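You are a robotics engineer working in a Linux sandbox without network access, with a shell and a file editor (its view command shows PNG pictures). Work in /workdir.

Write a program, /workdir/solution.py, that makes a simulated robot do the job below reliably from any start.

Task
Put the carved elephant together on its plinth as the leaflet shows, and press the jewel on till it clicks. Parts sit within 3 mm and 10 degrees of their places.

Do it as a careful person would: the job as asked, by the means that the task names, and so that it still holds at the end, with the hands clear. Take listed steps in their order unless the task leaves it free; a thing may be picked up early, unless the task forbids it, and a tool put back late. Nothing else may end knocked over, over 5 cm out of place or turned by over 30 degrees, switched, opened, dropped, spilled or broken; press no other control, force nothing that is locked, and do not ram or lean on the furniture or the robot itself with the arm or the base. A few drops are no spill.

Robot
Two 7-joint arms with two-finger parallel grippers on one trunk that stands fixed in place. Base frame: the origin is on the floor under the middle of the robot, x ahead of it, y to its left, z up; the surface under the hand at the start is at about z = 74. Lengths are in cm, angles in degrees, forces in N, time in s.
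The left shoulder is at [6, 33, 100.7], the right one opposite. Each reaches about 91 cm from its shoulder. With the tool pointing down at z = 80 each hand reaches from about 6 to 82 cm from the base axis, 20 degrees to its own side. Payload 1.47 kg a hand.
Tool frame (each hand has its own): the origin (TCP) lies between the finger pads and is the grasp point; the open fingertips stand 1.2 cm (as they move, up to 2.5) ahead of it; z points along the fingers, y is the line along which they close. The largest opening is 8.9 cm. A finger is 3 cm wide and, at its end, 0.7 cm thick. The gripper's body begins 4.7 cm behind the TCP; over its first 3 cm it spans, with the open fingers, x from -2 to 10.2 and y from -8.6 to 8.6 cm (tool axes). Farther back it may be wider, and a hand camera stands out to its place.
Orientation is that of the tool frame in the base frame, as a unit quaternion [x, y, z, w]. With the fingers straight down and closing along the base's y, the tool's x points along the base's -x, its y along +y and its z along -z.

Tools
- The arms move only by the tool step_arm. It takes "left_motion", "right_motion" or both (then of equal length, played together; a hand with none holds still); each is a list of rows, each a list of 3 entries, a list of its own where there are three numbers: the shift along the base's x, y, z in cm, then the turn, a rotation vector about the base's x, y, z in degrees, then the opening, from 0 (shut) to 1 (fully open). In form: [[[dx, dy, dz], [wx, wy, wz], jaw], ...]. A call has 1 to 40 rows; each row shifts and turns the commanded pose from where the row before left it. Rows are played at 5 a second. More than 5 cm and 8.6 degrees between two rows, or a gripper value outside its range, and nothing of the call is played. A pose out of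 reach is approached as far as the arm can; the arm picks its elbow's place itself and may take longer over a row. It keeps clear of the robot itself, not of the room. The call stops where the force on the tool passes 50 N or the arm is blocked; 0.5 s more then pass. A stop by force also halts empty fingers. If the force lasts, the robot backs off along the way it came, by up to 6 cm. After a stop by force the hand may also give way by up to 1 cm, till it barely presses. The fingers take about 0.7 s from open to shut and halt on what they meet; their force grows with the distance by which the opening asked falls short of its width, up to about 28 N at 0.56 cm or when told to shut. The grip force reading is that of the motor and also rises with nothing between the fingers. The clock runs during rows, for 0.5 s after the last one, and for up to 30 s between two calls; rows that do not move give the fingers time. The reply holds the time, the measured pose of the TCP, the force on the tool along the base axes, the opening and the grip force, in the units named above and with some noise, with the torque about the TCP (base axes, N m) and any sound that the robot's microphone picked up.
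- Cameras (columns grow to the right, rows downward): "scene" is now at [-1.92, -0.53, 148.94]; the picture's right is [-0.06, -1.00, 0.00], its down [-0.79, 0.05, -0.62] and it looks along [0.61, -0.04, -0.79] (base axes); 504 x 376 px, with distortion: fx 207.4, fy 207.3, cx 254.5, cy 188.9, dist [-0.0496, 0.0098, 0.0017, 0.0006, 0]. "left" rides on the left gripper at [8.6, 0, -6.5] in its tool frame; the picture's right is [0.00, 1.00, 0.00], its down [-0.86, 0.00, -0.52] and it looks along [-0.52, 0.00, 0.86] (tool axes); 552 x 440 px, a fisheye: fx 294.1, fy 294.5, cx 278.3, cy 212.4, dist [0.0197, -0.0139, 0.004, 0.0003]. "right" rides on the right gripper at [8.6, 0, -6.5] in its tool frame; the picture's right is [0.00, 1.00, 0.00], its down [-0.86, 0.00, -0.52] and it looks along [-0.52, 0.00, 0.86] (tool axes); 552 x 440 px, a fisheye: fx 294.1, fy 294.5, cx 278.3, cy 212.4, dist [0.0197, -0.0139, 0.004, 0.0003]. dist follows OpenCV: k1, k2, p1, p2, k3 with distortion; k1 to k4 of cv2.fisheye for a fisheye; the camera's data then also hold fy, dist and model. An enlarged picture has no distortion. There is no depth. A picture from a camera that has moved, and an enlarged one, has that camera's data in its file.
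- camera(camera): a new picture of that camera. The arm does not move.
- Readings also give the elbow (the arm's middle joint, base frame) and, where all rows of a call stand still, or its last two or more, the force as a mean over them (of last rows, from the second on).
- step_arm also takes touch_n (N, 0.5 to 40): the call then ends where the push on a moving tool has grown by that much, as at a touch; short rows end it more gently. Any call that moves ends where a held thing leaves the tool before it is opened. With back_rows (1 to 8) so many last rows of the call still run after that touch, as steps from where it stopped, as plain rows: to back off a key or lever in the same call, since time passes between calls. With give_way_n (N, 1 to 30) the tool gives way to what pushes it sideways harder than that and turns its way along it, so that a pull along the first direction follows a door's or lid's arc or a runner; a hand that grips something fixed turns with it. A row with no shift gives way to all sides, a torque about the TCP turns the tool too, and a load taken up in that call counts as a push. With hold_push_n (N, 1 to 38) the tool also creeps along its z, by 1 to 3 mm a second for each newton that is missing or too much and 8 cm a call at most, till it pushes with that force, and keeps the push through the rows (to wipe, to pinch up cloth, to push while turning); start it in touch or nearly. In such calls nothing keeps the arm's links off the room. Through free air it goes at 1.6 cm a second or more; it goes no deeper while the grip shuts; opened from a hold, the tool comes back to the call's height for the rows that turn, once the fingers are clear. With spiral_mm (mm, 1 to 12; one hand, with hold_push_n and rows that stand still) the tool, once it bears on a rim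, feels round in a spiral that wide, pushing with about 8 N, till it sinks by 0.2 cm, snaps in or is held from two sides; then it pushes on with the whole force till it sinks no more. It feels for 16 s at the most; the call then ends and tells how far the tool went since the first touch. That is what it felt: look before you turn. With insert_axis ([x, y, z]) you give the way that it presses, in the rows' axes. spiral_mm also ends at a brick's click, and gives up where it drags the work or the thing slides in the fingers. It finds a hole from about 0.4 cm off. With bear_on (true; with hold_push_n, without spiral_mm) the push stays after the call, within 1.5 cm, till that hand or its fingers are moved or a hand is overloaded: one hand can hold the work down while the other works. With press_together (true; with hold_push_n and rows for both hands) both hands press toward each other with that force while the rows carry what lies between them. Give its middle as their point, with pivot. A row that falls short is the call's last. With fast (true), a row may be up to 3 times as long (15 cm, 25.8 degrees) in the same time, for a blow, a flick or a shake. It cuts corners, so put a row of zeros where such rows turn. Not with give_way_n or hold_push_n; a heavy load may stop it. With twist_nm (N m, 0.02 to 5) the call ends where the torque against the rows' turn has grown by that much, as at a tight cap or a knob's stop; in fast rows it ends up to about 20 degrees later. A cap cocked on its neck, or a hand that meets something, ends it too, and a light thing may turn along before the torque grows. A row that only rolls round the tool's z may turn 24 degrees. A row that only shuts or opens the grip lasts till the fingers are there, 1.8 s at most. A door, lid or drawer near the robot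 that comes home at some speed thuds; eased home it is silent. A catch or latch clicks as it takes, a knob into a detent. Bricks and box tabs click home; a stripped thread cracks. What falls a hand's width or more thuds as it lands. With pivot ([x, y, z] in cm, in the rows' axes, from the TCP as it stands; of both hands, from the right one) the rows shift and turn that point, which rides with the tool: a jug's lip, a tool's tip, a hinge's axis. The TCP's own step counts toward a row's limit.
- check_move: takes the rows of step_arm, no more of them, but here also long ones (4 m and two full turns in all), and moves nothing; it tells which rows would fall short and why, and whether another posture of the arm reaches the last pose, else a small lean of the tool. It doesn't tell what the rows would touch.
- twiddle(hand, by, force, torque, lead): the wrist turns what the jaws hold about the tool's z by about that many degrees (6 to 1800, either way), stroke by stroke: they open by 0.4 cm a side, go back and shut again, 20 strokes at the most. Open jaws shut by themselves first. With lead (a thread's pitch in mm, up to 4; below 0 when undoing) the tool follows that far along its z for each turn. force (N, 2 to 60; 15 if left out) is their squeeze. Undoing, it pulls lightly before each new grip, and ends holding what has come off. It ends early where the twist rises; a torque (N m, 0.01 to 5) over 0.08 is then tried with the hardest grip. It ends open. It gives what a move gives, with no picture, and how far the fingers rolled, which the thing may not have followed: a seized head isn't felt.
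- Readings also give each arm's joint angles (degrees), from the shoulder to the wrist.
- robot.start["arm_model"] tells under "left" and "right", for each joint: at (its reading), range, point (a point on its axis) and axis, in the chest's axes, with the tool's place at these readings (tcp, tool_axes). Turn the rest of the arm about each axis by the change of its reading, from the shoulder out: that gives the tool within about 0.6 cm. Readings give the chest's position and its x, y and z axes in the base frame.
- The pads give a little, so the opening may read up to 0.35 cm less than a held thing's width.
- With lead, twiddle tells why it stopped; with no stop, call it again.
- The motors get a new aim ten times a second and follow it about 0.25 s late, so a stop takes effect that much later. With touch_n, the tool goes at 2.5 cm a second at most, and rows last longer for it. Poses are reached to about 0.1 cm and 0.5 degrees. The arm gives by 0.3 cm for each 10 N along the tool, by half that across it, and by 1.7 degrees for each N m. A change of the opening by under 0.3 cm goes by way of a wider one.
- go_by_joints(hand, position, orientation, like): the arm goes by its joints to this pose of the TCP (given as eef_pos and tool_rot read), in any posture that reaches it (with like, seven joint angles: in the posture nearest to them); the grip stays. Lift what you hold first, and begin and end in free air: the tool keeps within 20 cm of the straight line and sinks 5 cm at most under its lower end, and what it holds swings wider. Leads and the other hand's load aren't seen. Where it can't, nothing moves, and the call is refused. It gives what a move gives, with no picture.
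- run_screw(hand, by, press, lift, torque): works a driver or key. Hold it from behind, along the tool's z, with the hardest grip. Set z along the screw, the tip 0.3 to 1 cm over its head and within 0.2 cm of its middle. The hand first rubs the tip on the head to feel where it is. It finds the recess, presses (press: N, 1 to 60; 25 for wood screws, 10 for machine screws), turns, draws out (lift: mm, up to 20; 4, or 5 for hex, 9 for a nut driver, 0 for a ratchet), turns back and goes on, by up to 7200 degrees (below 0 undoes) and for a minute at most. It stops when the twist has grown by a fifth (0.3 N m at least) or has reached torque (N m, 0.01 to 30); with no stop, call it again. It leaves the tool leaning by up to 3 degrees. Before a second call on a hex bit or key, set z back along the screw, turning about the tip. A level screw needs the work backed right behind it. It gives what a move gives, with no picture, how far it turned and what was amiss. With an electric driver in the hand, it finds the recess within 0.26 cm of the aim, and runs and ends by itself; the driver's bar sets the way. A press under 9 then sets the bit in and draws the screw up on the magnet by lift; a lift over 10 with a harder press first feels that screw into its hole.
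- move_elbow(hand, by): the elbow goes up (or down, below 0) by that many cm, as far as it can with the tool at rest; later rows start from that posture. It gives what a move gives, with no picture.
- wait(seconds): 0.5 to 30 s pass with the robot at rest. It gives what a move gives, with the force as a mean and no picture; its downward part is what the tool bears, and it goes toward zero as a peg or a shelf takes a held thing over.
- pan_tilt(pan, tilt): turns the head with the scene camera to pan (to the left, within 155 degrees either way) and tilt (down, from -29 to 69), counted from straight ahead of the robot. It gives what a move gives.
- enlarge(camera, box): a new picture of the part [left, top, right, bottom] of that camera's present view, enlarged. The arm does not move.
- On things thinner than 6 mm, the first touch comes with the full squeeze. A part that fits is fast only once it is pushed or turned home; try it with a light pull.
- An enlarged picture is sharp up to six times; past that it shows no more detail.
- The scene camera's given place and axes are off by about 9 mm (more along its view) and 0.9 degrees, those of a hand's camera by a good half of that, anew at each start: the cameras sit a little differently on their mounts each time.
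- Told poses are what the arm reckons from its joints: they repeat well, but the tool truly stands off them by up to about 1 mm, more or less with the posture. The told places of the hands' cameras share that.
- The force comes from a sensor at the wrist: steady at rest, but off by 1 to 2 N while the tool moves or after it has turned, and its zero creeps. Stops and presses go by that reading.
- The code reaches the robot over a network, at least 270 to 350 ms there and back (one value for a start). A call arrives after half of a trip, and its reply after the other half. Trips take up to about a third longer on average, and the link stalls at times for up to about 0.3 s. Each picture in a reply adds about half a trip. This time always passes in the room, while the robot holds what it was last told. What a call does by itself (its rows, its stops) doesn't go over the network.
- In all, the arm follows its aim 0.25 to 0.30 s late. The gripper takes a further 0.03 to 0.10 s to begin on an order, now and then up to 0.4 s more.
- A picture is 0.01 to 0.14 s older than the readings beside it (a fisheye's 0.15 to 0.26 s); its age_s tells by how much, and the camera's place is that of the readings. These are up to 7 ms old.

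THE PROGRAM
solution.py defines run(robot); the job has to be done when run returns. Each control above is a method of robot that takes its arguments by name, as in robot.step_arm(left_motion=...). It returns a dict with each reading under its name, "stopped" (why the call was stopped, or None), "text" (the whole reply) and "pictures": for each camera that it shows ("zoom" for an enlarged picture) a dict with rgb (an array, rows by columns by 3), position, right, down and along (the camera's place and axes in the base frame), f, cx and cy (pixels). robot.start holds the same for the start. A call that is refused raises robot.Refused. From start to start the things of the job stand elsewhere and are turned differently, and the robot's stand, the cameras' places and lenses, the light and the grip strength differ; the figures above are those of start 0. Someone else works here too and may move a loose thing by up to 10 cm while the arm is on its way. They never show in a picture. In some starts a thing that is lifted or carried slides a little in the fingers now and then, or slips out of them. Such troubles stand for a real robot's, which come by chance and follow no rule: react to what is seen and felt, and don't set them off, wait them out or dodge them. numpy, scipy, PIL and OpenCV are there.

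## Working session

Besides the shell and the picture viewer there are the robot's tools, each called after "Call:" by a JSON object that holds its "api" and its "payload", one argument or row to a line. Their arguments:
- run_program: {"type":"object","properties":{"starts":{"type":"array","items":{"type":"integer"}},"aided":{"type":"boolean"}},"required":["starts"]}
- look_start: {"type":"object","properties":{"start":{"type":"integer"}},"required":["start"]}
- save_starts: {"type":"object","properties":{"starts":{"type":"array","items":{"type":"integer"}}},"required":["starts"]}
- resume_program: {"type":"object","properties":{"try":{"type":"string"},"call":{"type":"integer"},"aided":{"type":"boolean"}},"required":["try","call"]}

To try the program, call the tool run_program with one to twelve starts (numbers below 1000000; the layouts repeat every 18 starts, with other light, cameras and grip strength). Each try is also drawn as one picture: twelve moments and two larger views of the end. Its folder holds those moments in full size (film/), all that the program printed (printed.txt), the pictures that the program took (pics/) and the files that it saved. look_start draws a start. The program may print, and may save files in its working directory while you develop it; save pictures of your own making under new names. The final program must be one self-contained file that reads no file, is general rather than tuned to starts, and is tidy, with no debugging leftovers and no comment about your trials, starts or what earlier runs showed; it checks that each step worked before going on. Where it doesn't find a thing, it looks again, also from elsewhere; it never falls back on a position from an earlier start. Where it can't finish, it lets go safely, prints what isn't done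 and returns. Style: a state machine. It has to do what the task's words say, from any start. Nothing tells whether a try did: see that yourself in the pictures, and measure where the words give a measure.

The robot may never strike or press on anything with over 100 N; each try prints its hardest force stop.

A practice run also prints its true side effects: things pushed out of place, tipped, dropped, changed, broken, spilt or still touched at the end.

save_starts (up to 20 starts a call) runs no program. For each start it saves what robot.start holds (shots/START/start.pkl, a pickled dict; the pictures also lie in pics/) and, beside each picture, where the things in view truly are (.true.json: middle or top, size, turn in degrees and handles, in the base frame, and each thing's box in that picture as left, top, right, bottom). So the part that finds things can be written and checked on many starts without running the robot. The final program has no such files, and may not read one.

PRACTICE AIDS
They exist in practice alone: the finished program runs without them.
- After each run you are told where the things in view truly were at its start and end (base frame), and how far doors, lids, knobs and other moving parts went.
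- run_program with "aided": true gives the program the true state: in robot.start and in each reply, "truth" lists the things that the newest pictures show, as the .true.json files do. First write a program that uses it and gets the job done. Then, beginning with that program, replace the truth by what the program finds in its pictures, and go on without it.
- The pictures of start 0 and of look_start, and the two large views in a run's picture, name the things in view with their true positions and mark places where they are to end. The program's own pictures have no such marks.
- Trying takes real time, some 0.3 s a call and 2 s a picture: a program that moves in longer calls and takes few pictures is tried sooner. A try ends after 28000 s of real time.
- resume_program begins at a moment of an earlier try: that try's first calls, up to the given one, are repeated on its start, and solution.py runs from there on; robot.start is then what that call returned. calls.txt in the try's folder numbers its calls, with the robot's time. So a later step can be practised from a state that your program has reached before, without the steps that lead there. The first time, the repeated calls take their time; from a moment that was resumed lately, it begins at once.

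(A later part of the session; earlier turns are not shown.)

```bash
cd /workdir && cat src/50_world.py; cat src/25_kinds.py
```

```text
# ---------------------------------------------------------------- planning

WALL_GAP = 1.1
TRUNK_RADIUS = 19.0
LEAFLET_ROOM = Shape(("paper", np.vstack([box((-1.0, 18), (-22, 22), [0]), box((12.5, 15), (-22, 22), [28])])))
NARROW, FAR = 0.8, 3.0


class Setback(Exception):
    """A step did not work."""


@dataclass
class World:
    """What is known of the table, the things on it and the robot.  Walls stand behind it and to its right."""
    hands: list
    table: Thing
    things: list

    @property
    def front(self):
        return self.table.pose[0, 3] - TABLE_HALF[0]

    def known(self, *without):
        return [self.table] + [thing for thing in self.things if thing not in without]

    def scene(self):
        return self.known() + [finger for hand in self.hands for finger in hand.fingers]

    def of(self, kind):
        return [thing for thing in self.things if thing.kind is kind]

    def clearance(self, moving, without=(), reach=FAR, feeling=False):
        """The least gap between each set of balls and the room; beyond the reach it is not worked out.

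        Fingertips that feel their way may touch the table.
        """
        flat = moving.reshape(-1, 4)
        points, radii = flat[:, :3], flat[:, 3]
        x, y, z = apply(inverse(self.table.pose), points).T
        above = np.where(feeling & (radii < 0.4), 0.5 + 4 * (z - radii), z - radii)
        gaps = np.minimum(above, np.minimum(TABLE_HALF[0] - x, TABLE_HALF[1] + y) + WALL_GAP - radii)
        low, high = points.min(0, initial=np.inf), points.max(0, initial=-np.inf)
        for thing in self.known(*without)[1:]:
            shape, pose = LEAFLET_ROOM if thing.kind is LEAFLET else thing.shape, thing.pose
            centre = apply(pose, shape.centre)
            if box_distance(centre, low, high) < shape.radius + reach + 6:
                near = np.flatnonzero(length(points - centre) - radii < shape.radius + reach)
                distance = shape.distance(apply(inverse(pose), points[near]), radii[near] + reach)
                gaps[near] = np.minimum(gaps[near], distance - radii[near])
        return np.minimum(gaps.reshape(moving.shape[:-1]).min(-1), reach)

    def arm_clearance(self, hand, postures, others, links_only=False):
        """The least gap, in each posture, between an arm with its load and itself, the room or the other balls."""
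        tips, palm, links = np.split(hand.balls(postures), [-hand.bulk, -len(hand.arm.links)], axis=1)
        gripper = palm if links_only else np.concatenate([tips[:, ::6], palm], 1)
        outer = np.concatenate([gripper, links[:, hand.arm.links >= 5]], 1)
        exposed = [links[:, hand.arm.links > 2]] + ([] if links_only else [tips, palm])
        return np.minimum.reduce([self.clearance(np.concatenate(exposed, 1), [hand.load, hand.other.load]),
                                  (length(outer[..., :2]) - outer[..., 3]).min(1) - TRUNK_RADIUS,
                                  ball_gaps(gripper, links[:, hand.arm.links < 5]),
                                  ball_gaps(np.concatenate([gripper, links], 1), others) - 1.5])

    def postures(self, hand, tools, others, haste=0.0):
        """For each tool pose the best posture in which the links are clear, and its cost."""
        options, costs = hand.arm.solve(tools)
        costs = costs + haste * np.abs(options - hand.posture).max(-1)
        postures, result = np.zeros((len(tools), 7)), np.full(len(tools), np.inf)
        order = np.argsort(costs, 1)
        for rank in (0, 1, 2, 3, 4, 6, 8, 11, 15):
            rows = np.flatnonzero(np.isinf(result) & np.isfinite(costs[np.arange(len(tools)), order[:, rank]]))
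            tried = postures[rows] = options[rows, order[rows, rank]]
            gaps = self.arm_clearance(hand, tried, others, links_only=True)
            result[rows] = np.where(gaps > 1.2, costs[rows, order[rows, rank]] + 0.3 * (FAR - gaps), np.inf)
        return postures, result

    def way(self, hand, goal, margin=2.5):
        """Postures that lead to the goal through free air, or None.  Near its ends the margin may be less.

        A hand that is at work is given more room, so that the way back stays open when it has moved a little.
        A load is kept low and, unless the way has to be narrow, well inside the table's edge.
        """
        ends = np.array([hand.posture, goal])
        others = hand.other.balls() + (0, 0, 0, margin - NARROW if hand.other.load else 0)
        end_tools, end_gaps = hand.arm.forward(ends)[0], self.arm_clearance(hand, ends, others)
        brink = min(self.front + 14, end_tools[:, 0, 3].min() - 3) if hand.load and margin > NARROW else -np.inf

        def roomy(postures):
            places = hand.arm.forward(postures)[0][:, :3, 3]
            needed = np.minimum(end_gaps, 1.5) - 0.2 + 0.06 * margin * length(places[:, None] - end_tools[:, :3, 3])
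            clear = self.arm_clearance(hand, postures, others) >= np.minimum(needed.min(1), margin)
            return clear & (places[:, 0] > brink)

        def passable(first, last):
            if any(length(refused - [first, last]).max() < 10 for refused in hand.arm.refused):
                return False
            postures = np.linspace(first, last, 3 + int(length((last - first) * hand.arm.LEVERS) / 1.5))
            places = hand.arm.forward(postures)[0][:, :3, 3]
            straight = np.linspace(places[0], places[-1], len(places))
            return (length(places - straight).max() < 17 and places[:, 2].min() > straight[:, 2].min() - 3
                    and roomy(postures[2::5]).all() and roomy(postures[1:-1]).all())

        if end_gaps[1] < 0.2:
            return None
        if passable(*ends):
            return [goal]
        inward = unit((hand.arm.shoulder * (1, 0.5, 1) - end_tools[:, :3, 3]) * (1, 1, 0))
        raised = [hand.arm.follow(shifted(end_tools, up * Z + back * inward), ends)[0]
                  for up, back in ((6, 0), (3, 12), (10, 4), (18, 10))]
        random = np.random.default_rng(len(hand.arm.refused))
        blends = random.dirichlet((0.5, 0.5, 0.5), 100) @ np.vstack([ends, REST_POSTURE])
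        blends += random.normal(0, 14, blends.shape)
        stops = np.clip(np.vstack([*raised, *hand.trail[-8:], blends]), *(hand.arm.limits + [[8], [-8]]))
        stops = np.vstack([ends, stops[roomy(stops) & (stops[:, 3] > 35)]])
        weights = length((stops[:, None] - stops) * hand.arm.LEVERS) + 15
        if hand.load:
            weights += 3 * np.maximum(0, hand.arm.forward(stops)[0][:, 2, 3] - end_tools[:, 2, 3].max())
        checked = set()
        while len(checked) < 150:
            distances, previous = dijkstra(weights, indices=0, return_predecessors=True)
            if np.isinf(distances[1]):
                break
            route = [1]
            while route[0]:
                route.insert(0, previous[route[0]])
            for a, b in set(zip(route, route[1:])) - checked:
                checked.add((a, b))
                weights[a, b] = 0.7 * weights[a, b] if passable(stops[a], stops[b]) else np.inf
            if np.isfinite(weights[route[:-1], route[1:]]).all():
                return list(stops[route[1:]])
        return None


@dataclass
class Grasps:
    """Ways to hold a part: the tool's pose in the part's frame, the width, a cost and the number of the grip."""
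    tools: np.ndarray
    widths: np.ndarray
    costs: np.ndarray
    grips: np.ndarray


def opening_for(width):
    return np.minimum(width + 0.9, FULL_OPENING)


@cache
def grasps_of(kind):
    rows = []
    for number, (middle, closing, width, cost, ticklish) in enumerate(kind.grips):
        base = shift(*middle) @ swing(Y, closing)
        turned = np.concatenate([base @ turns(Y, np.arange(0, 360, 15)) @ turn(Z, flip) for flip in (0, 180)])
        for deep, aside in itertools.product((0.27, 0.41, 0.6, 0.9, 1.5, 2.4), (0, -0.6, 0.6, -1, 1, -1.2, 1.2)):
            unsafe = ticklish * (0.6 / min(deep, 1.5 - abs(aside)) - 0.4) + 0.3 * abs(aside)
            rows += [(tool, width, cost + unsafe, number) for tool in turned @ shift(aside, 0, deep - fingertip(width))]
    tools, widths, costs, grips = map(np.array, zip(*rows))
    fingers = carried(tools, gripper_balls(opening_for(widths))).reshape(-1, 4)
    gaps = (kind.shape.distance(fingers[:, :3], fingers[:, 3] + 0.6) - fingers[:, 3]).reshape(len(tools), -1).min(1)
    costs = costs + 10 * np.maximum(0, 0.4 - gaps)
    return Grasps(*(values[gaps > 0.3] for values in (tools, widths, costs, grips)))


def present_grasp(hand):
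    return Grasps(inverse(hand.load.local)[None], np.array([hand.width]), np.zeros(1), np.zeros(1, int))


@dataclass
class Stance:
    """How a hand holds a part where it is taken or left."""
    hand: Hand
    part_pose: np.ndarray
    grasp: np.ndarray
    width: float
    posture: np.ndarray
    cost: float = 0.0
    grip: int = 0

    @property
    def opening(self):
        return opening_for(self.width)

    @property
    def tool(self):
        return self.part_pose @ self.grasp


class Stances:
    """The stances of one hand for each grasp and each of some poses of a part, examined only when needed.

    The empty hand comes and goes along its fingers.  The part comes and goes along its outlet, and upward beyond.
    """
    BACK_OFF, LIFT, GRAZE = 7.0, 5.0, -0.05

    def __init__(self, world, hand, part, grasps, poses, outlet):
        self.world, self.hand, self.part, self.grasps, self.poses, self.outlet = world, hand, part, grasps, poses, outlet
        self.costs = np.array([self.estimate(pose @ grasps.tools) for pose in poses]).T
        self.examined = np.isinf(self.costs)
        self.postures = {}

    def estimate(self, tools):
        rise = tools[:, 2, :3]
        bottom = (tools[:, 2, 3] + rise[:, 2] * fingertip(self.grasps.widths) - 1.5 * np.abs(rise[:, 0])
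                  - (opening_for(self.grasps.widths) / 2 + 0.5) * np.abs(rise[:, 1]))
        stretch = self.hand.arm.stretch(tools)
        possible = (rise[:, 2] < 0.1) & (bottom > self.world.table.pose[2, 3] - 0.05) & (stretch < Arm.LONGEST)
        across = np.maximum(0, -10 - tools[:, 1, 3] * np.sign(self.hand.arm.shoulder[1]))
        costs = 0.8 * (1 + rise[:, 2]) + 0.2 * (1 - rise[:, 0]) + 0.15 * across
        for failed in self.hand.mishaps:
            costs += np.maximum(0, 4 - length(((tools - failed) * (4, 4, 4, 1)).reshape(-1, 16)))
        return np.where(possible, costs, np.inf)

    def examine(self, rows):
        """Works out the true cost of the most promising stance for each of the grasps."""
        columns = self.costs[rows].argmin(1)
        fresh = ~self.examined[rows, columns]
        rows, columns = rows[fresh], columns[fresh]
        self.examined[rows, columns] = True
        tools = self.poses[columns] @ self.grasps.tools[rows]
        widths = self.grasps.widths[rows]
        shut, opened = (carried(tools, gripper_balls(opening)) for opening in (widths, opening_for(widths)))
        moves = [(opened, 0.12 * back, -back * tools[:, :3, 2]) for back in (0, 1.5, 3.5, self.BACK_OFF)]
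        way_out = [*np.linspace(0, self.outlet, 2 + int(length(self.outlet) / 3.3)),
                   self.outlet + self.LIFT / 2 * Z, self.outlet + self.LIFT * Z]
        moves += [(shut, max(0.15, 0.06 * length(move)), np.tile(move, (len(rows), 1))) for move in way_out]
        gaps = np.ones(len(rows))
        for grippers, margin, move in moves:
            live = np.flatnonzero(gaps >= self.GRAZE)
            moved = grippers[live] + np.insert(move[live], 3, 0, axis=1)[:, None]
            gaps[live] = np.minimum(gaps[live], self.world.clearance(moved, [self.part], 1.4, feeling=True) - margin)
        self.costs[rows, columns] += np.interp(gaps, (self.GRAZE, 0.15, 0.5), (10, 1.8, 0), left=np.inf)

        rows, columns, tools = (values[gaps >= self.GRAZE] for values in (rows, columns, tools))
        parked = self.hand.other.balls(REST_POSTURE[None])[0]
        postures, costs = self.world.postures(self.hand, tools, parked)
        for end in (tools @ shift(0, 0, -self.BACK_OFF), shifted(tools, self.outlet + self.LIFT * Z)):
            live = np.flatnonzero(np.isfinite(costs))
            ends, changes = self.hand.arm.follow(end[live], postures[live])
            free = self.world.arm_clearance(self.hand, ends, parked, links_only=True) > 1
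            costs[live] += np.where(free & (changes < 50), 0, np.inf)
        self.costs[rows, columns] += costs
        self.postures.update(zip(zip(rows, columns), postures))

    def proven(self, rows):
        return np.where(self.examined[rows], self.costs[rows], np.inf)

    def stance(self, row):
        column, grasps = self.proven(row).argmin(), self.grasps
        return Stance(self.hand, self.poses[column], grasps.tools[row], grasps.widths[row],
                      self.postures[row, column], self.costs[row, column] + grasps.costs[row], grasps.grips[row])


def taking_stances(world, hand, part, pose):
    return Stances(world, hand, part, grasps_of(part.kind), pose @ part.kind.spins, 2 * Z)


def cheapest(tables, grip=None, count=1):
    """The numbers of so many grasps, of one grip or of any, that do about best in all the tables of stances."""
    rows = np.flatnonzero((tables[0].grasps.grips == grip) | (grip is None))
    own = tables[0].grasps.costs[rows]
    for patience in itertools.count(0.0, 0.15):
        hoped = own + sum(table.costs[rows].min(1) for table in tables)
        proven = own + sum(table.proven(rows).min(1) for table in tables)
        best = np.argsort(proven)[:count]
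        pending = np.flatnonzero((hoped < proven) & (hoped < proven[best[-1]] - patience))
        if not len(pending):
            return rows[best[np.isfinite(proven[best])]]
        batch = rows[pending[np.argsort(hoped[pending])[:200]]]
        for table in tables:
            table.examine(batch)
            batch = batch[np.isfinite(table.costs[batch].min(1))]


def least_cost(table):
    return min([table.stance(row).cost for row in cheapest([table])], default=np.inf)


def assortment(table, count):
    """The best few stances for each grip."""
    return [table.stance(row) for grip in np.unique(table.grasps.grips) for row in cheapest([table], grip, count)]


def direct_plans(takes, leaves):
    """The cost and the first stance of the best way, if any, to take and leave a part with one grasp."""
    return [(takes.stance(row).cost + leaves.stance(row).cost, takes.stance(row)) for row in cheapest([leaves, takes])]


def handover_pair(kind, givings, takings):
    """The best (cost, giver's stance, taker's grasp, taker's stance) that leave each other room, or None."""
    best = None
    spins = kind.spins[::max(1, len(kind.spins) // 8)]
    takings = [(stance, spin @ stance.grasp) for stance in takings for spin in spins]
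    if not givings or not takings:
        return None
    tools = np.array([grasp for _, grasp in takings])
    opened = gripper_balls([stance.opening for stance, _ in takings])
    opened[:, -len(PALM_BALLS):, 3] += 0.7
    costs = np.array([stance.cost for stance, _ in takings])
    for giving in sorted(givings, key=lambda stance: stance.cost):
        totals = giving.cost + costs + 0.5 * (1 + tools[:, :3, 2] @ giving.grasp[:3, 2])
        rows = np.flatnonzero((tools[:, :3, 2] @ giving.grasp[:3, 2] < 0.3) & (totals < (best[0] if best else np.inf)))
        gaps = np.ones(len(rows))
        for giver_back, taker_back in ((0, 0), (0, 2), (2, 0), (0, 5), (5, 0)):
            giver = carried(giving.grasp, gripper_balls([giving.opening])[0] - (0, 0, giver_back, 0))
            gaps = np.minimum(gaps, ball_gaps(carried(tools[rows], opened[rows] - (0, 0, taker_back, 0)), giver))
            rows, gaps = rows[gaps > 0.4], gaps[gaps > 0.4]
        for row, total in zip(rows, totals[rows] + 2 * (1 - gaps)):
            if best is None or total < best[0]:
                best = total, giving, tools[row], takings[row][0]
    return best


def meeting(world, giver, grasp):
    """The posture in which a hand should offer its load, and the one in which the other should wait; or None."""
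    taker = giver.other
    poses = np.tile(np.eye(4), (1500, 1, 1))
    poses[:, :3, :3] = Rotation.random(len(poses), random_state=0).as_matrix()
    poses[:, :3, 3] = world.front * X + np.random.default_rng(0).uniform((12, -25, 86), (28, 25, 104), (len(poses), 3))
    offers, takes = poses @ inverse(giver.load.local), poses @ grasp
    natural = sum((tools[:, :3, 2] * unit(poses[:, :3, 3] - hand.arm.shoulder - 25 * Z)).sum(1)
                  for hand, tools in ((giver, offers), (taker, takes)))
    rows = np.argsort(-natural)[:200]
    offers, takes = offers[rows], takes[rows]
    giving, giver_costs = world.postures(giver, offers, NO_BALLS)
    taking, taker_costs = world.postures(taker, takes, NO_BALLS)
    waiting, change = taker.arm.follow(takes @ shift(0, 0, -Stances.BACK_OFF), taking)
    change += giver.arm.follow(offers @ shift(0, 0, -Stances.BACK_OFF), giving)[1]
    costs = giver_costs + taker_costs + change / 50 + 0.06 * (poses[rows, 2, 3] - poses[rows, 0, 3])
    for row in np.argsort(costs)[:np.isfinite(costs).sum()]:
        stands = ((giver, giving[row, None]), (taker, np.array([taking[row], waiting[row]])))
        bulks = [hand.balls(postures)[0, -hand.bulk:] for hand, postures in stands]
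        if ball_gaps(*bulks) > 1 and all(world.arm_clearance(*stand, NO_BALLS).min() > 2.5 for stand in stands):
            return giving[row], waiting[row]
    return None


def slanted_tools(yaws, pitches, rolls):
    return np.array([turn(Z, yaw) @ turn(Y, 180 + pitch) @ turn(X, roll) for yaw, pitch, roll in grid(yaws, pitches, rolls)])


def dragging_stances(world, part):
    """Stances for pressing shut fingers on top of a low part, each with a free shift along the table."""
    skin, table = apply(part.pose, part.shape.skin), world.table.pose
    top = skin[skin[:, 2] > skin[:, 2].max() - 0.12].mean(0)
    if part.bottom > table[2, 3] + 0.3 or top[2] > table[2, 3] + 3.2:
        return
    tools = slanted_tools(range(0, 360, 30), range(-60, 61, 15), (-25, 0, 25))
    corners = np.sign(tools[:, 2, :3].round(3)) * (1.45, 0.35, fingertip(0))
    tools = shifted(tools, top + np.einsum("nij,nj->ni", tools[:, :3, :3], corners))
    presses = Grasps(inverse(part.pose) @ tools, *np.zeros((3, len(tools))))
    for bearing, far in grid(range(0, 360, 30), (4, 8)):
        move = apply(turn(Z, bearing), far * X)
        gaps = world.clearance(np.insert(skin + np.linspace(0, move, 9)[:, None] + 0.5 * Z, 3, 0, axis=2), [part])
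        inside = (TABLE_HALF - np.abs(apply(inverse(table), skin + move)))[:, :2].min()
        if gaps.min() > min(gaps[0], 0.4) - 0.1 and inside > 2.5:
            for hand in world.hands:
                options = Stances(world, hand, part, presses, part.pose[None], move)
                yield from ((options.stance(row), move) for row in cheapest([options]))


def open_spots(world, hand, side):
    """Places on the table with room for a hand's load, first the handy ones near some y."""
    part, table = hand.load, world.table.pose
    spots = apply(table, grid(np.arange(-24, 5, 2), np.arange(-30, 31, 2), [0]))
    skins = np.vstack([apply(thing.pose, thing.shape.skin) for thing in world.known(part)[1:]])
    room = (cdist(spots[:, :2], skins[:, :2]) - 0.3 * (skins[:, 2] - table[2, 3])).min(1)
    merits = (np.minimum(room, 7) - 0.12 * length((spots - (52, side, 0))[:, :2])
              - 0.3 * np.maximum(0, world.front + 16 - spots[:, 0]))
    merits[room < 0.7 * part.shape.radius] = -np.inf
    while np.isfinite(merits).any():
        spot = spots[merits.argmax()]
        merits[length(spots - spot) < 7] = -np.inf
        yield spot


def resting_stances(world, hand, side):
    """Stances for laying a hand's load on open table, each with the pose it will rest in."""
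    part = hand.load
    gripper = carried(inverse(part.local), np.vstack(gripper_balls([hand.width, opening_for(hand.width)])))
    for spot, quarter in itertools.product(open_spots(world, hand, side), (0, 180, 90, 270)):
        rests = np.array([shift(*spot) @ part.kind.resting(down, quarter + yaw) @ spin for down in part.kind.rests
                          for yaw in (0, -30, 30) for spin in part.kind.spins])
        drops = np.maximum(0, spot[2] + 0.15 - lowest(carried(rests, gripper)))
        rests, drops = (values[drops <= min(drops.min() + 0.05, 0.8)] for values in (rests, drops))
        if len(rests):
            options = Stances(world, hand, part, present_grasp(hand), shifted(rests, np.outer(drops, Z)), 2 * Z)
            if len(cheapest([options])):
                yield options.stance(0), rests[options.proven(0).argmin()]


def leaning_stances(world, hand, side):
    """The same for a load that cannot be laid flat as it is held: it is brought as low as may be, to settle by itself."""
    part = hand.load
    tools = slanted_tools(range(0, 360, 45), range(-60, 61, 20), range(-40, 41, 20))
    tools = shifted(tools, np.outer(0.1 - lowest(carried(tools, hand.tool_balls())), Z))
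    heights = (tools @ part.local @ np.append(part.shape.centre, 1))[:, 2]
    for spot in open_spots(world, hand, side):
        poses = shifted(tools[heights <= np.quantile(heights, 0.25)], spot) @ part.local
        options = Stances(world, hand, part, present_grasp(hand), shifted(poses, 0.3 * Z), 2 * Z)
        if len(cheapest([options])):
            yield options.stance(0), poses[options.proven(0).argmin()]
class Grip(NamedTuple):
    """Where the pads may touch a part.  The more ticklish, the more it matters that this is well inside their edges."""
    middle: tuple
    closing: np.ndarray
    width: float
    cost: float = 0.0
    ticklish: float = 1.0


@dataclass(eq=False)
class Kind:
    """A sort of thing.

    rests: its directions that may point down when it lies about.
    period: the least turn about its z that makes no difference.
    depth: how far it slides onto its carrier.
    passable: whether it has room for both hands at once.
    """
    name: str
    shape: Shape
    rests: tuple = (-Z,)
    period: int = 360
    grips: tuple = ()
    depth: float = 0.0
    passable: bool = True

    @property
    def step(self):
        """The spacing of the places at which it is sought."""
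        return min(0.25 + 0.07 * self.shape.radius, 1.5)

    @cached_property
    def spins(self):
        return np.array([turn(Z, angle) for angle in range(0, 360, self.period)])

    def resting(self, down, yaw=0):
        """The pose in which it rests on a level surface, with its middle over the origin."""
        pose = turn(Z, yaw) @ swing(down, -Z)
        return shift(*-apply(pose, self.shape.centre)[:2], -apply(pose, self.shape.points)[:, 2].min()) @ pose

    def resting_poses(self, rests):
        step = 12 if self.shape.radius > 6 else 15
        return [self.resting(down, yaw) for down in rests
                for yaw in range(0, self.period if abs(unit(down)[2]) == 1 else 360, step)]

    def places(self, middle, half):
        return middle + grid(*[np.arange(-h, h + 1e-6, self.step) for h in half])


def fan(middle, angles, width, cost):
    """Grips whose closing direction is turned from y about z by each of the angles."""
    return [Grip(middle, apply(turn(Z, angle), Y), width, cost) for angle in angles]


ROUND = 15
PLINTH = Kind("plinth", plinth_shape(), period=180)
LEG = Kind("leg", leg_shape(), (-Z, X), ROUND, depth=1.0,
           grips=[Grip((0, 0, 4.3), Y, 2.5), Grip((0, 0, 0.5), Y, 2.4, 1), Grip((0, 0, 2.25), Z, 6.5, 4)])
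BODY = Kind("body", body_shape(), (-Z, Y, -Y), depth=0.9,
            grips=[Grip((0.3, 0, 2.2), Y, 5.8)])
SADDLE = Kind("saddle", saddle_shape(), (-Z, Z, X, Y), 180, depth=2.3,
              grips=[Grip((0, 0, -2.1), Y, 6.8), Grip((0, 0, 0.2), X, 4.6, 0.5), Grip((0, 0, 1.0), Y, 2.8, 1)])
HEAD = Kind("head", head_shape(), (-Z, Y, -Y, -X, Z - 0.25 * X), depth=1.6,
            grips=[Grip((0, 0, 2.4), Y, 4.5), Grip((0, 0, 2.2), Z, 4.4, 0.5), *fan((0, 0, 2.4), (-45, 45), 4.5, 2.2)])
TUSK = Kind("tusk", tusk_shape(), (X,), ROUND, depth=1.1,
            grips=[*[Grip((0, 0, z), Y, width, cost, 0.4) for z, width, cost in
                     ((1.0, 0.85, 0), (1.45, 0.85, 0), (1.85, 0.8, 0.5), (2.3, 0.75, 1.5), (0.1, 0.86, 1))],
                   Grip((0, 0, 1.44), Z, 5.28, 0.5, 3)])
EAR = Kind("ear", ear_shape(), (X, -X), depth=1.0,
           grips=[Grip((0, 1.7, 0.8), X, 0.55), Grip((0, 2.5, -2.0), X, 0.55, 1.5), Grip((0, 2.0, -1.0), Z, 4.9, 1.5)])
TAIL = Kind("tail", tail_shape(), (Y, -Y, 0.15 * Z - X), depth=1.0,
            grips=[Grip((0, 0, 0.65), Y, 1.1, 0, 0.6), Grip((-0.1, 0, 0), Z, 1.97, 0.5, 0.8),
                   Grip((0.18, 0, -0.04), Z + 0.36 * X, 2.0, 1), Grip((0.18, 0, -0.04), Z + 0.8 * X, 1.9, 2),
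                   Grip((-0.48, 0, -0.03), Z - 0.55 * X, 2.3, 1, 1.5), Grip((-0.73, 0, -0.15), X - 0.8 * Z, 2.45, 1, 1.5),
                   Grip((-0.82, 0, -1.47), X + 1.7 * Z, 5.5, 3, 3),
                   *[Grip((-2.03, 0, -2.9), closing, 0.9, 1.2, 3) for closing in (X, Y, X + Y, X - Y)]])
CUP = Kind("cup", cup_shape(), (-Z, Z + 0.5 * X, X), 90, depth=1.0,
           grips=[*fan((0, 0, 1.5), (15, 45, 75), 4.1, 0), Grip((0, 0, 2.7), Y, 0.6, 2)])
JEWEL = Kind("jewel", jewel_shape(), (-Z, X - 0.2 * Z, X + 0.25 * Z), ROUND, depth=0.95, passable=False,
             grips=[Grip((0, 0, 1.4), Y, 2.3)])
EAR_HOLDER = Kind("ear holder", ear_holder_shape())
TUSK_REST = Kind("tusk rest", tusk_rest_shape())
LEG_HOLDER = Kind("leg holder", leg_holder_shape(), period=180)
LEAFLET = Kind("leaflet", leaflet_shape())
TABLE = Kind("table", table_shape())
FINGER = Kind("finger", finger_shape())

# What a holder holds, in which poses, and with how much play.
BERTHS = {
    EAR_HOLDER: (EAR, [shift(x, -1.60, HOLDER_TOP + 0.03) @ turn(X, -3) for x in (0, 6.60)], (0.06, 2)),
    TUSK_REST: (TUSK, [shift(-1.48, y, 1.77) @ turn(Y, 89) for y in (2.48, -2.48)], (0.05, 0.06, 0.3, 1, 1.5, 0.01)),
}
```

```bash
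cd /workdir && cat src/60_rig.py; cat dev/ld.py dev/dry.py; tail -40 v/dry_39.txt | cut -c1-200
```

```text
# ------------------------------------------------------------------ moving

class Refusal(Setback):
    """The robot would not do what it was asked."""


def least_width(width):
    """Fingers that close farther than this do not hold a part where it is so wide."""
    return max(0.25, 0.85 * width - 0.45)


class Rig:
    """The robot's controls, guarded by what is known of the room."""
    SQUEEZE = 0.47

    def __init__(self, robot):
        self.robot, self.steady, self.clicked = robot, True, False
        self.hands = left, right = [Hand(robot.start, name) for name in ("left", "right")]
        left.other, right.other = right, left
        self.world = World(self.hands, None, [])

    def ask(self, control, **arguments):
        try:
            reply = getattr(self.robot, control)(**arguments)
        except self.robot.Refused as refusal:
            raise Refusal(f"the robot refused: {refusal}") from None
        self.clicked |= bool(re.search("heard.*(snap|click)", reply["text"]))
        return reply

    def act(self, control, **arguments):
        reply = self.ask(control, **arguments)
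        self.steady = control != "go_by_joints"
        for hand in self.hands:
            hand.read(reply)
        for hand in self.hands:
            if hand.load and hand.width < hand.load_width - 0.25:
                if self.squeeze(hand, hand.width, least_width(hand.load_width)):
                    raise Setback("the part has shifted in the fingers")
                raise Setback(f"the {hand.unload().kind.name} slipped out of the fingers")
        return reply

    def settle(self):
        if not self.steady:
            self.act("wait", seconds=0.5)

    def play(self, hand, rows, **options):
        rows = [[list(map(float, six[:3])), list(map(float, six[3:])), float(opening / FULL_OPENING)]
                for six, opening in rows]
        return self.act("step_arm", **{f"{hand.name}_motion": rows}, **options)

    def set_fingers(self, hand, *openings):
        if openings != (hand.opening,):
            hand.opening = openings[-1]
            self.play(hand, [(np.zeros(6), opening) for opening in openings])

    def glide(self, hand, goal, first=2.0, last=2.0, **options):
        """Moves the tool straight to a pose; the first and the last rows are so long at most."""
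        self.settle()
        start = hand.tool.pose
        six = np.concatenate([goal[:3, 3] - start[:3, 3], rotation_vector(goal @ inverse(start))])
        size, marks = max(length(six[:3]), length(six[3:]) / 4, 0.01), [0]
        fastest = 0.5 if options else 2.0
        while marks[-1] < size:
            row = first if first == last else min(first + 0.3 * marks[-1], last + 0.15 * (size - marks[-1]))
            marks.append(min(size, marks[-1] + max(min(row, fastest), size / 39)))
        return self.play(hand, [(six * row / size, hand.opening) for row in np.diff(marks)], **options)

    def sweep(self, hand, goal, **options):
        """Glides through what should be free air."""
        stopped = self.glide(hand, goal, **options)["stopped"]
        if stopped or length(hand.tool.pose[:3, 3] - goal[:3, 3]) > 0.6:
            raise Setback(stopped or "the arm fell short")

    def travel(self, hand, posture):
        """Takes an arm to a posture round all obstacles; if the robot refuses one way, by another."""
        if np.abs(posture - hand.posture).max() > 4:
            try:
                self.follow(hand, self.find_way(hand, posture))
            except Refusal:
                self.follow(hand, self.find_way(hand, posture))

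    def find_way(self, hand, posture):
        """A roomy way, or else a narrow one.  The other arm, if empty, gives way if it has to."""
        way = self.world.way(hand, posture) or self.world.way(hand, posture, NARROW)
        if way is None and not hand.other.load:
            self.follow(hand.other, self.world.way(hand.other, REST_POSTURE, NARROW) or [])
            way = self.world.way(hand, posture, NARROW)
        if way is None:
            hand.arm.refused.append(np.array([hand.posture, posture]))
            raise Setback(f"the {hand.name} arm has no free way")
        return way

    def follow(self, hand, way):
        for posture in way:
            pose = hand.arm.forward(posture[None])[0][0]
            hand.trail.append(hand.posture)
            try:
                reply = self.act("go_by_joints", hand=hand.name, position=pose[:3, 3].tolist(), like=posture.tolist(),
                                 orientation=Rotation.from_matrix(pose[:3, :3]).as_quat().tolist())
            except Refusal:
                hand.arm.refused.append(np.array([hand.posture, posture]))
                raise
            if reply["stopped"]:
                raise Setback(reply["stopped"])

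    def park(self, *hands):
        for hand in hands:
            self.travel(hand, REST_POSTURE)

    def squeeze(self, hand, width, least):
        """Closes the fingers bit by bit till they bear on something, and tells whether it is wide enough.

        They press no harder than needed, so that a part that slips is not shot away.
        """
        hand.load_width = 0
        for _ in range(6):
            hand.opening = width - self.SQUEEZE if width > 0.65 else 0
            stopped = self.play(hand, [(np.zeros(6), hand.opening)])["stopped"]
            if hand.width < least or not stopped and (hand.opening == 0 or hand.width > width - 0.06):
                break
            width = hand.width
        hand.load_width = hand.width
        return hand.width >= least

    def seize(self, hand, part, width):
        """Closes the fingers on a part; if it is not between them, they open again."""
        opening = hand.opening
        if not self.squeeze(hand, width, least_width(width)) or hand.width > width + 0.22:
            self.set_fingers(hand, opening)
            raise Setback(f"the fingers did not get hold of the {part.kind.name}")
        part.put(part.pose, hand.tool)
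        hand.load, hand.tries = part, 0

    def let_go(self, hand):
        self.set_fingers(hand, hand.width + 0.1, hand.width + 0.45, opening_for(hand.width))


exec(open('/workdir/dev/dv.py').read())
os.chdir('/workdir/v'); exec(open('/workdir/dev/hook.py').read()); RESUME=STOP=None; print=builtins.print; _LOG=sys.stdout
def load(p):
    j=_load(sorted(glob.glob('/workdir/runs/'+p+'*.pkl'))[0],None); _D['job']=j; return j
_save=lambda j:None
def _dump(job,path):
    job.study=None; job.stances={}
    with open(path,'wb') as f:
        p = _P(f); N = _named(); p.ids = {id(v): k for k, v in N.items()}; p.ids.update({id(v.shape): k + '.shape' for k, v in N.items() if isinstance(v, Kind)}); p.dump(job)
def show(s): return '%s c%.1f w%.1f tilt%.0f tip%s dir%s x%s q%s'%(s.hand.name[0],s.cost,s.width,angle_between(s.tool[:3, 2], -Z),apply(s.grasp, [0, 0, fingertip(s.width)]),s.grasp[:3,2],s.grasp[:3,0],s.posture.round())
def pic(run,call):
    d=glob.glob('/workdir/runs/'+run)[0]
    calls=[int(l.split()[0]) for l in open(d+'/calls.txt') if 'enlarge' in l]
    fs=sorted(glob.glob(d+'/pics/*_zoom.png'),key=lambda f:int(os.path.basename(f).split('_')[0]))
    f=fs[calls.index(call)-len(calls)]; p=json.load(open(f[:-3]+'json')); p['rgb']=cv2.imread(f)[...,::-1].copy(); return p
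def views_of(j,run,calls):
    out=[]
    for c in calls:
        p=pic(run,c); cam=j.eyes.head
        if p['rgb'].shape[:2]!=(376,504) and p['position'][2]<140:
            last=[l.split() for l in open('/workdir/runs/'+run+'/log.txt') if l.split()[2:3] in (['go_b'],['step']) and int(l.split()[0])<c][-1]
            cam=j.rig.hands['lr'.index(last[3])].camera
        out.append(j.eyes.view(cam,p,p['rgb']))
        if cam is not j.eyes.head: out[-1].spheres=NO_BALLS
    return out
"""dry run of the state machine with a kinematic robot and perfect sight: dry.py RUN_startS/sNNNN ..."""
exec(open('/workdir/dev/ld.py').read())
def about(p,m): return shift(*p)@m@shift(*-p)
class Dry:
    class Refused(Exception): pass
    def __init__(s,job): s.job=job; s.start={}; s.q={h.name:h.posture.copy() for h in job.rig.hands}; s.w={h.name:h.width for h in job.rig.hands}; s.H={h.name:h for h in job.rig.hands}; s.clock=0; s.pics=0
    def pose(s,n): return s.H[n].arm.forward(s.q[n][None])[0][0]
    def reply(s,stopped=None):
        r=dict(stopped=stopped,text='heard: snap',clock=s.clock)
        for n in s.q: P=s.pose(n); r.update({n+'_eef_pos':P[:3,3],n+'_tool_rot':Rotation.from_matrix(P[:3,:3]).as_quat(),n+'_joint angles':s.q[n],n+'_contact_force':[0,0,0],n+'_width':round(s.w[n],2)})
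        return r
    def wait(s,seconds): s.clock+=.9; return s.reply()
    def go_by_joints(s,hand,position,orientation,like): s.clock+=1.2+np.abs(s.q[hand]-like).max()/55; s.q[hand]=np.array(like); return s.reply()
    def enlarge(s,camera,box):
        c=s.job.eyes.head if camera=='scene' else s.H[camera].camera; P=c.carrier.pose@c.mount; s.pics+=1
        return dict(text="",pictures=dict(zoom=dict(rgb=np.zeros((c.size[1],c.size[0],3),np.uint8),f=c.focal*.7,cx=c.centre[0],cy=c.centre[1],position=P[:3,3],right=P[:3,0],down=P[:3,1],along=P[:3,2])))
    def step_arm(s,left_motion=None,right_motion=None,**kw):
        n='left' if left_motion else 'right'; rows=left_motion or right_motion; h=s.H[n]; st=s.job.state.name; s.clock+=.9+.2*len(rows)
        d=np.sum([r[0] for r in rows],0); w=np.sum([r[1] for r in rows],0); stop=None; assert len(rows)<=40 and max(length(np.array(r[1])) for r in rows)<8.6
        if kw and h.load and st in('INSERT','SET_DOWN','PRESS'):
            left=s.job.step.error(h.load)[1] if st!='SET_DOWN' else (h.balls()[:-h.bulk]@(0,0,1,-1)).min()-s.job.world.table.pose[2,3]
            if length(d)>left: d=unit(d)*left; stop='touch'
        if length(d)+length(w)>1e-3:
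            P=s.pose(n); G=shifted(about(P[:3,3],turn(w))@P,d); q,c=h.arm.follow(G[None],s.q[n])
            if np.isfinite(c[0]): s.q[n]=q[0]
            else: s.notes.append('short@'+st)
        o=rows[-1][2]*FULL_OPENING; s.w[n]=max(o,s.w[n]) if h.load else max(o,s.job.stance.width) if st in('PICK','HAND_OVER') and o<s.job.stance.width else o
        return s.reply(stop)
def match(*a,**k): pass
def support(*a,**k): return 1.,1.
_sheet=lambda *a,**k:None
_look=Eyes.look
def _look2(s,camera,point,radius):
    if _look(s,camera,point,radius): v=s.imagine(camera,camera.lens.pose[:3,3],point,radius); v.camera=camera; return v
Eyes.look=_look2
def dry(p,prep=None):
    global _LOG,print
    job=load(p); _LOG=open('/workdir/v/dry_%s.txt'%p.split('/')[0].split('start')[1],'w'); r=Dry(job); r.notes=[]; job.rig.robot=_Robot(r); t0=time.time(); _D['calls']=0
    print=lambda *a:(log('!!',*a),r.notes.append(' '.join(a)[:70]))
    if not job.steps[1].part:
        pl=job.steps[0].part
        if pl.pose[:2,0]@pl.centre[:2]>0: pl.local=pl.local@turn(Z,180)
        job.steps=leaflet_steps(pl,job.rig.hands[0].arm.shoulder); job.state=State.CHOOSE
    if prep: prep(job)
    job.run(); _dump(job,'/workdir/runs/dry/%s.pkl'%p.split('/')[0].split('start')[1]); T=open(_LOG.name).read()
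    builtins.print(p,'sim %.0f calls %d pics %d cpu %.0f'%(r.clock,_D['calls'],r.pics,time.time()-t0),'HO',re.findall(r'HAND_OVER (.*?) \(',T),'DR',re.findall(r'DRAG (.*?) \(',T),'SD',re.findall(r'SET_DOWN (.*?) \(',T),dict(Counter(r.notes)),'costs',[c for c in re.findall(r'stance \w+ cost (\S+)',T) if float(c)>4],flush=True)
if 'dry.py' in sys.argv[0]:
    for p in sys.argv[1:]: dry(p)
 472  534.3   fit tusk ['r', 's'] moved [ 0. -0.  0.  0. -0. -0.] doubt 0.052 sup [1. 1.] 
 476  536.4     go_b l [53.07 10.81 91.28] F [0, 0, 0] w 5.5 q [-15  25  19 112  61  75  30] dq 0  heard: snap
 478  537.3   fit tusk ['s', 'l', 'r', 'l'] moved [ 0. -0.  0. -0. -0. -0.] doubt 0.074 sup [1. 1.] 
 478  537.3   stance right cost 2.0 tilt 0 tip [-0.41 -0.    2.85] dir [-1.  0. -0.] q [  29.   33.    5.  106.   -4.   41. -114.]
 478  537.3 SET_DOWN left tusk (real 195 cpu 194)
 479  539.4     go_b l [ 41.16  25.05 115.87] F [0, 0, 0] w 5.5 q [-38 -26  36 104  15  98   0] dq 0  heard: snap
 481  545.2     step r [52.85 -2.15 76.86] F [0, 0, 0] w 0.8 q [  29   33    5  106   -4   41 -114] rows 20 {'touch_n': 3} touch heard: snap
 482  546.3     step r [52.85 -2.15 76.96] F [0, 0, 0] w 0.8 q [  29   33    5  106   -4   41 -114] rows 1   heard: snap
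 483  547.8     step r [52.85 -2.15 76.96] F [0, 0, 0] w 1.7 q [  29   33    5  106   -4   41 -114] rows 3   heard: snap
 484  550.3     step r [52.85 -2.15 83.96] F [0, 0, 0] w 1.7 q [  27   26    7  105   -4   50 -114] rows 8   heard: snap
 484  550.3 CHOOSE left tusk (real 197 cpu 196)
 484  550.3 LOCATE left tusk (real 197 cpu 196)
 488  552.5     go_b r [55.88 -3.14 95.37] F [0, 0, 0] w 1.7 q [ 12  11  15 113  22  40 -61] dq 0  heard: snap
 489  554.7     go_b r [ 52.6  -15.95  86.12] F [0, 0, 0] w 1.7 q [ 14   8  -4 134  70  39  -6] dq 0  heard: snap
 491  555.6   fit tusk ['s', 'l', 'r', 'r'] moved [0. 0. 0. 0. 0. 0.] doubt 0.077 sup [1. 1.] 
 491  555.6 PLAN left tusk (real 198 cpu 197)
 491  555.6   stance right cost 2.0 tilt 0 tip [-0.41 -0.    2.85] dir [-1.  0. -0.] q [  29.   33.    5.  106.   -4.   41. -114.]
 491  555.6 APPROACH left tusk (real 199 cpu 198)
 492  557.8     go_b r [55.88 -3.14 95.37] F [0, 0, 0] w 1.7 q [ 12  11  15 113  22  40 -61] dq 0  heard: snap
 493  560.0     go_b r [52.85 -2.15 83.71] F [0, 0, 0] w 1.7 q [  27   26    7  105   -4   49 -114] dq 0  heard: snap
 495  560.9   fit tusk ['s', 'l', 'r', 'r', 'r'] moved [-0.  0.  0.  0.  0. -0.] doubt 0.076 sup [1. 1.] 
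 495  560.9 PICK left tusk (real 200 cpu 199)
 496  562.2     step r [52.85 -2.15 81.27] F [0, 0, 0] w 1.7 q [  28   28    6  106   -4   46 -114] rows 2   heard: snap
 497  566.1     step r [52.85 -2.15 76.77] F [0, 0, 0] w 1.7 q [  29   33    5  106   -4   41 -114] rows 15 {'touch_n': 3.5}  heard: snap
 498  567.2     step r [52.85 -2.15 76.77] F [0, 0, 0] w 0.8 q [  29   33    5  106   -4   41 -114] rows 1   heard: snap
 499  570.1     step r [52.85 -2.15 83.77] F [0, 0, 0] w 0.8 q [  27   26    7  105   -4   50 -114] rows 10   heard: snap
 499  570.1 ROUTE left tusk (real 200 cpu 199)
 501  570.1   fit tusk ['r', 's'] moved [ 0. -0.  0.  0. -0. -0.] doubt 0.052 sup [1. 1.] 
 505  572.2     go_b l [53.07 10.81 91.28] F [0, 0, 0] w 5.5 q [-15  25  19 112  61  75  30] dq 0  heard: snap
 507  573.1   fit tusk ['s', 'l', 'r', 'l'] moved [ 0. -0.  0. -0. -0. -0.] doubt 0.074 sup [1. 1.] 
 507  573.1   stance right cost 2.0 tilt 0 tip [-0.41 -0.    2.85] dir [-1.  0. -0.] q [  29.   33.    5.  106.   -4.   41. -114.]
 507  573.1 SET_DOWN left tusk (real 215 cpu 214)
 508  575.2     go_b l [ 41.16  25.05 115.87] F [0, 0, 0] w 5.5 q [-38 -26  36 104  15  98   0] dq 0  heard: snap
 510  581.0     step r [52.85 -2.15 76.86] F [0, 0, 0] w 0.8 q [  29   33    5  106   -4   41 -114] rows 20 {'touch_n': 3} touch heard: snap
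 511  582.1     step r [52.85 -2.15 76.96] F [0, 0, 0] w 0.8 q [  29   33    5  106   -4   41 -114] rows 1   heard: snap
 512  583.6     step r [52.85 -2.15 76.96] F [0, 0, 0] w 1.7 q [  29   33    5  106   -4   41 -114] rows 3   heard: snap
 513  586.1     step r [52.85 -2.15 83.96] F [0, 0, 0] w 1.7 q [  27   26    7  105   -4   50 -114] rows 8   heard: snap
 513  586.1 GIVE_UP left tusk (real 217 cpu 216)
 514  589.4     go_b r [ 41.14 -25.08 115.87] F [0, 0, 0] w 1.7 q [-38 -26  36 104  15  98   0] dq 0  heard: snap
 514  589.4 !! Not done: left tusk, right tusk, left ear, right ear, tail, cup, jewel
```

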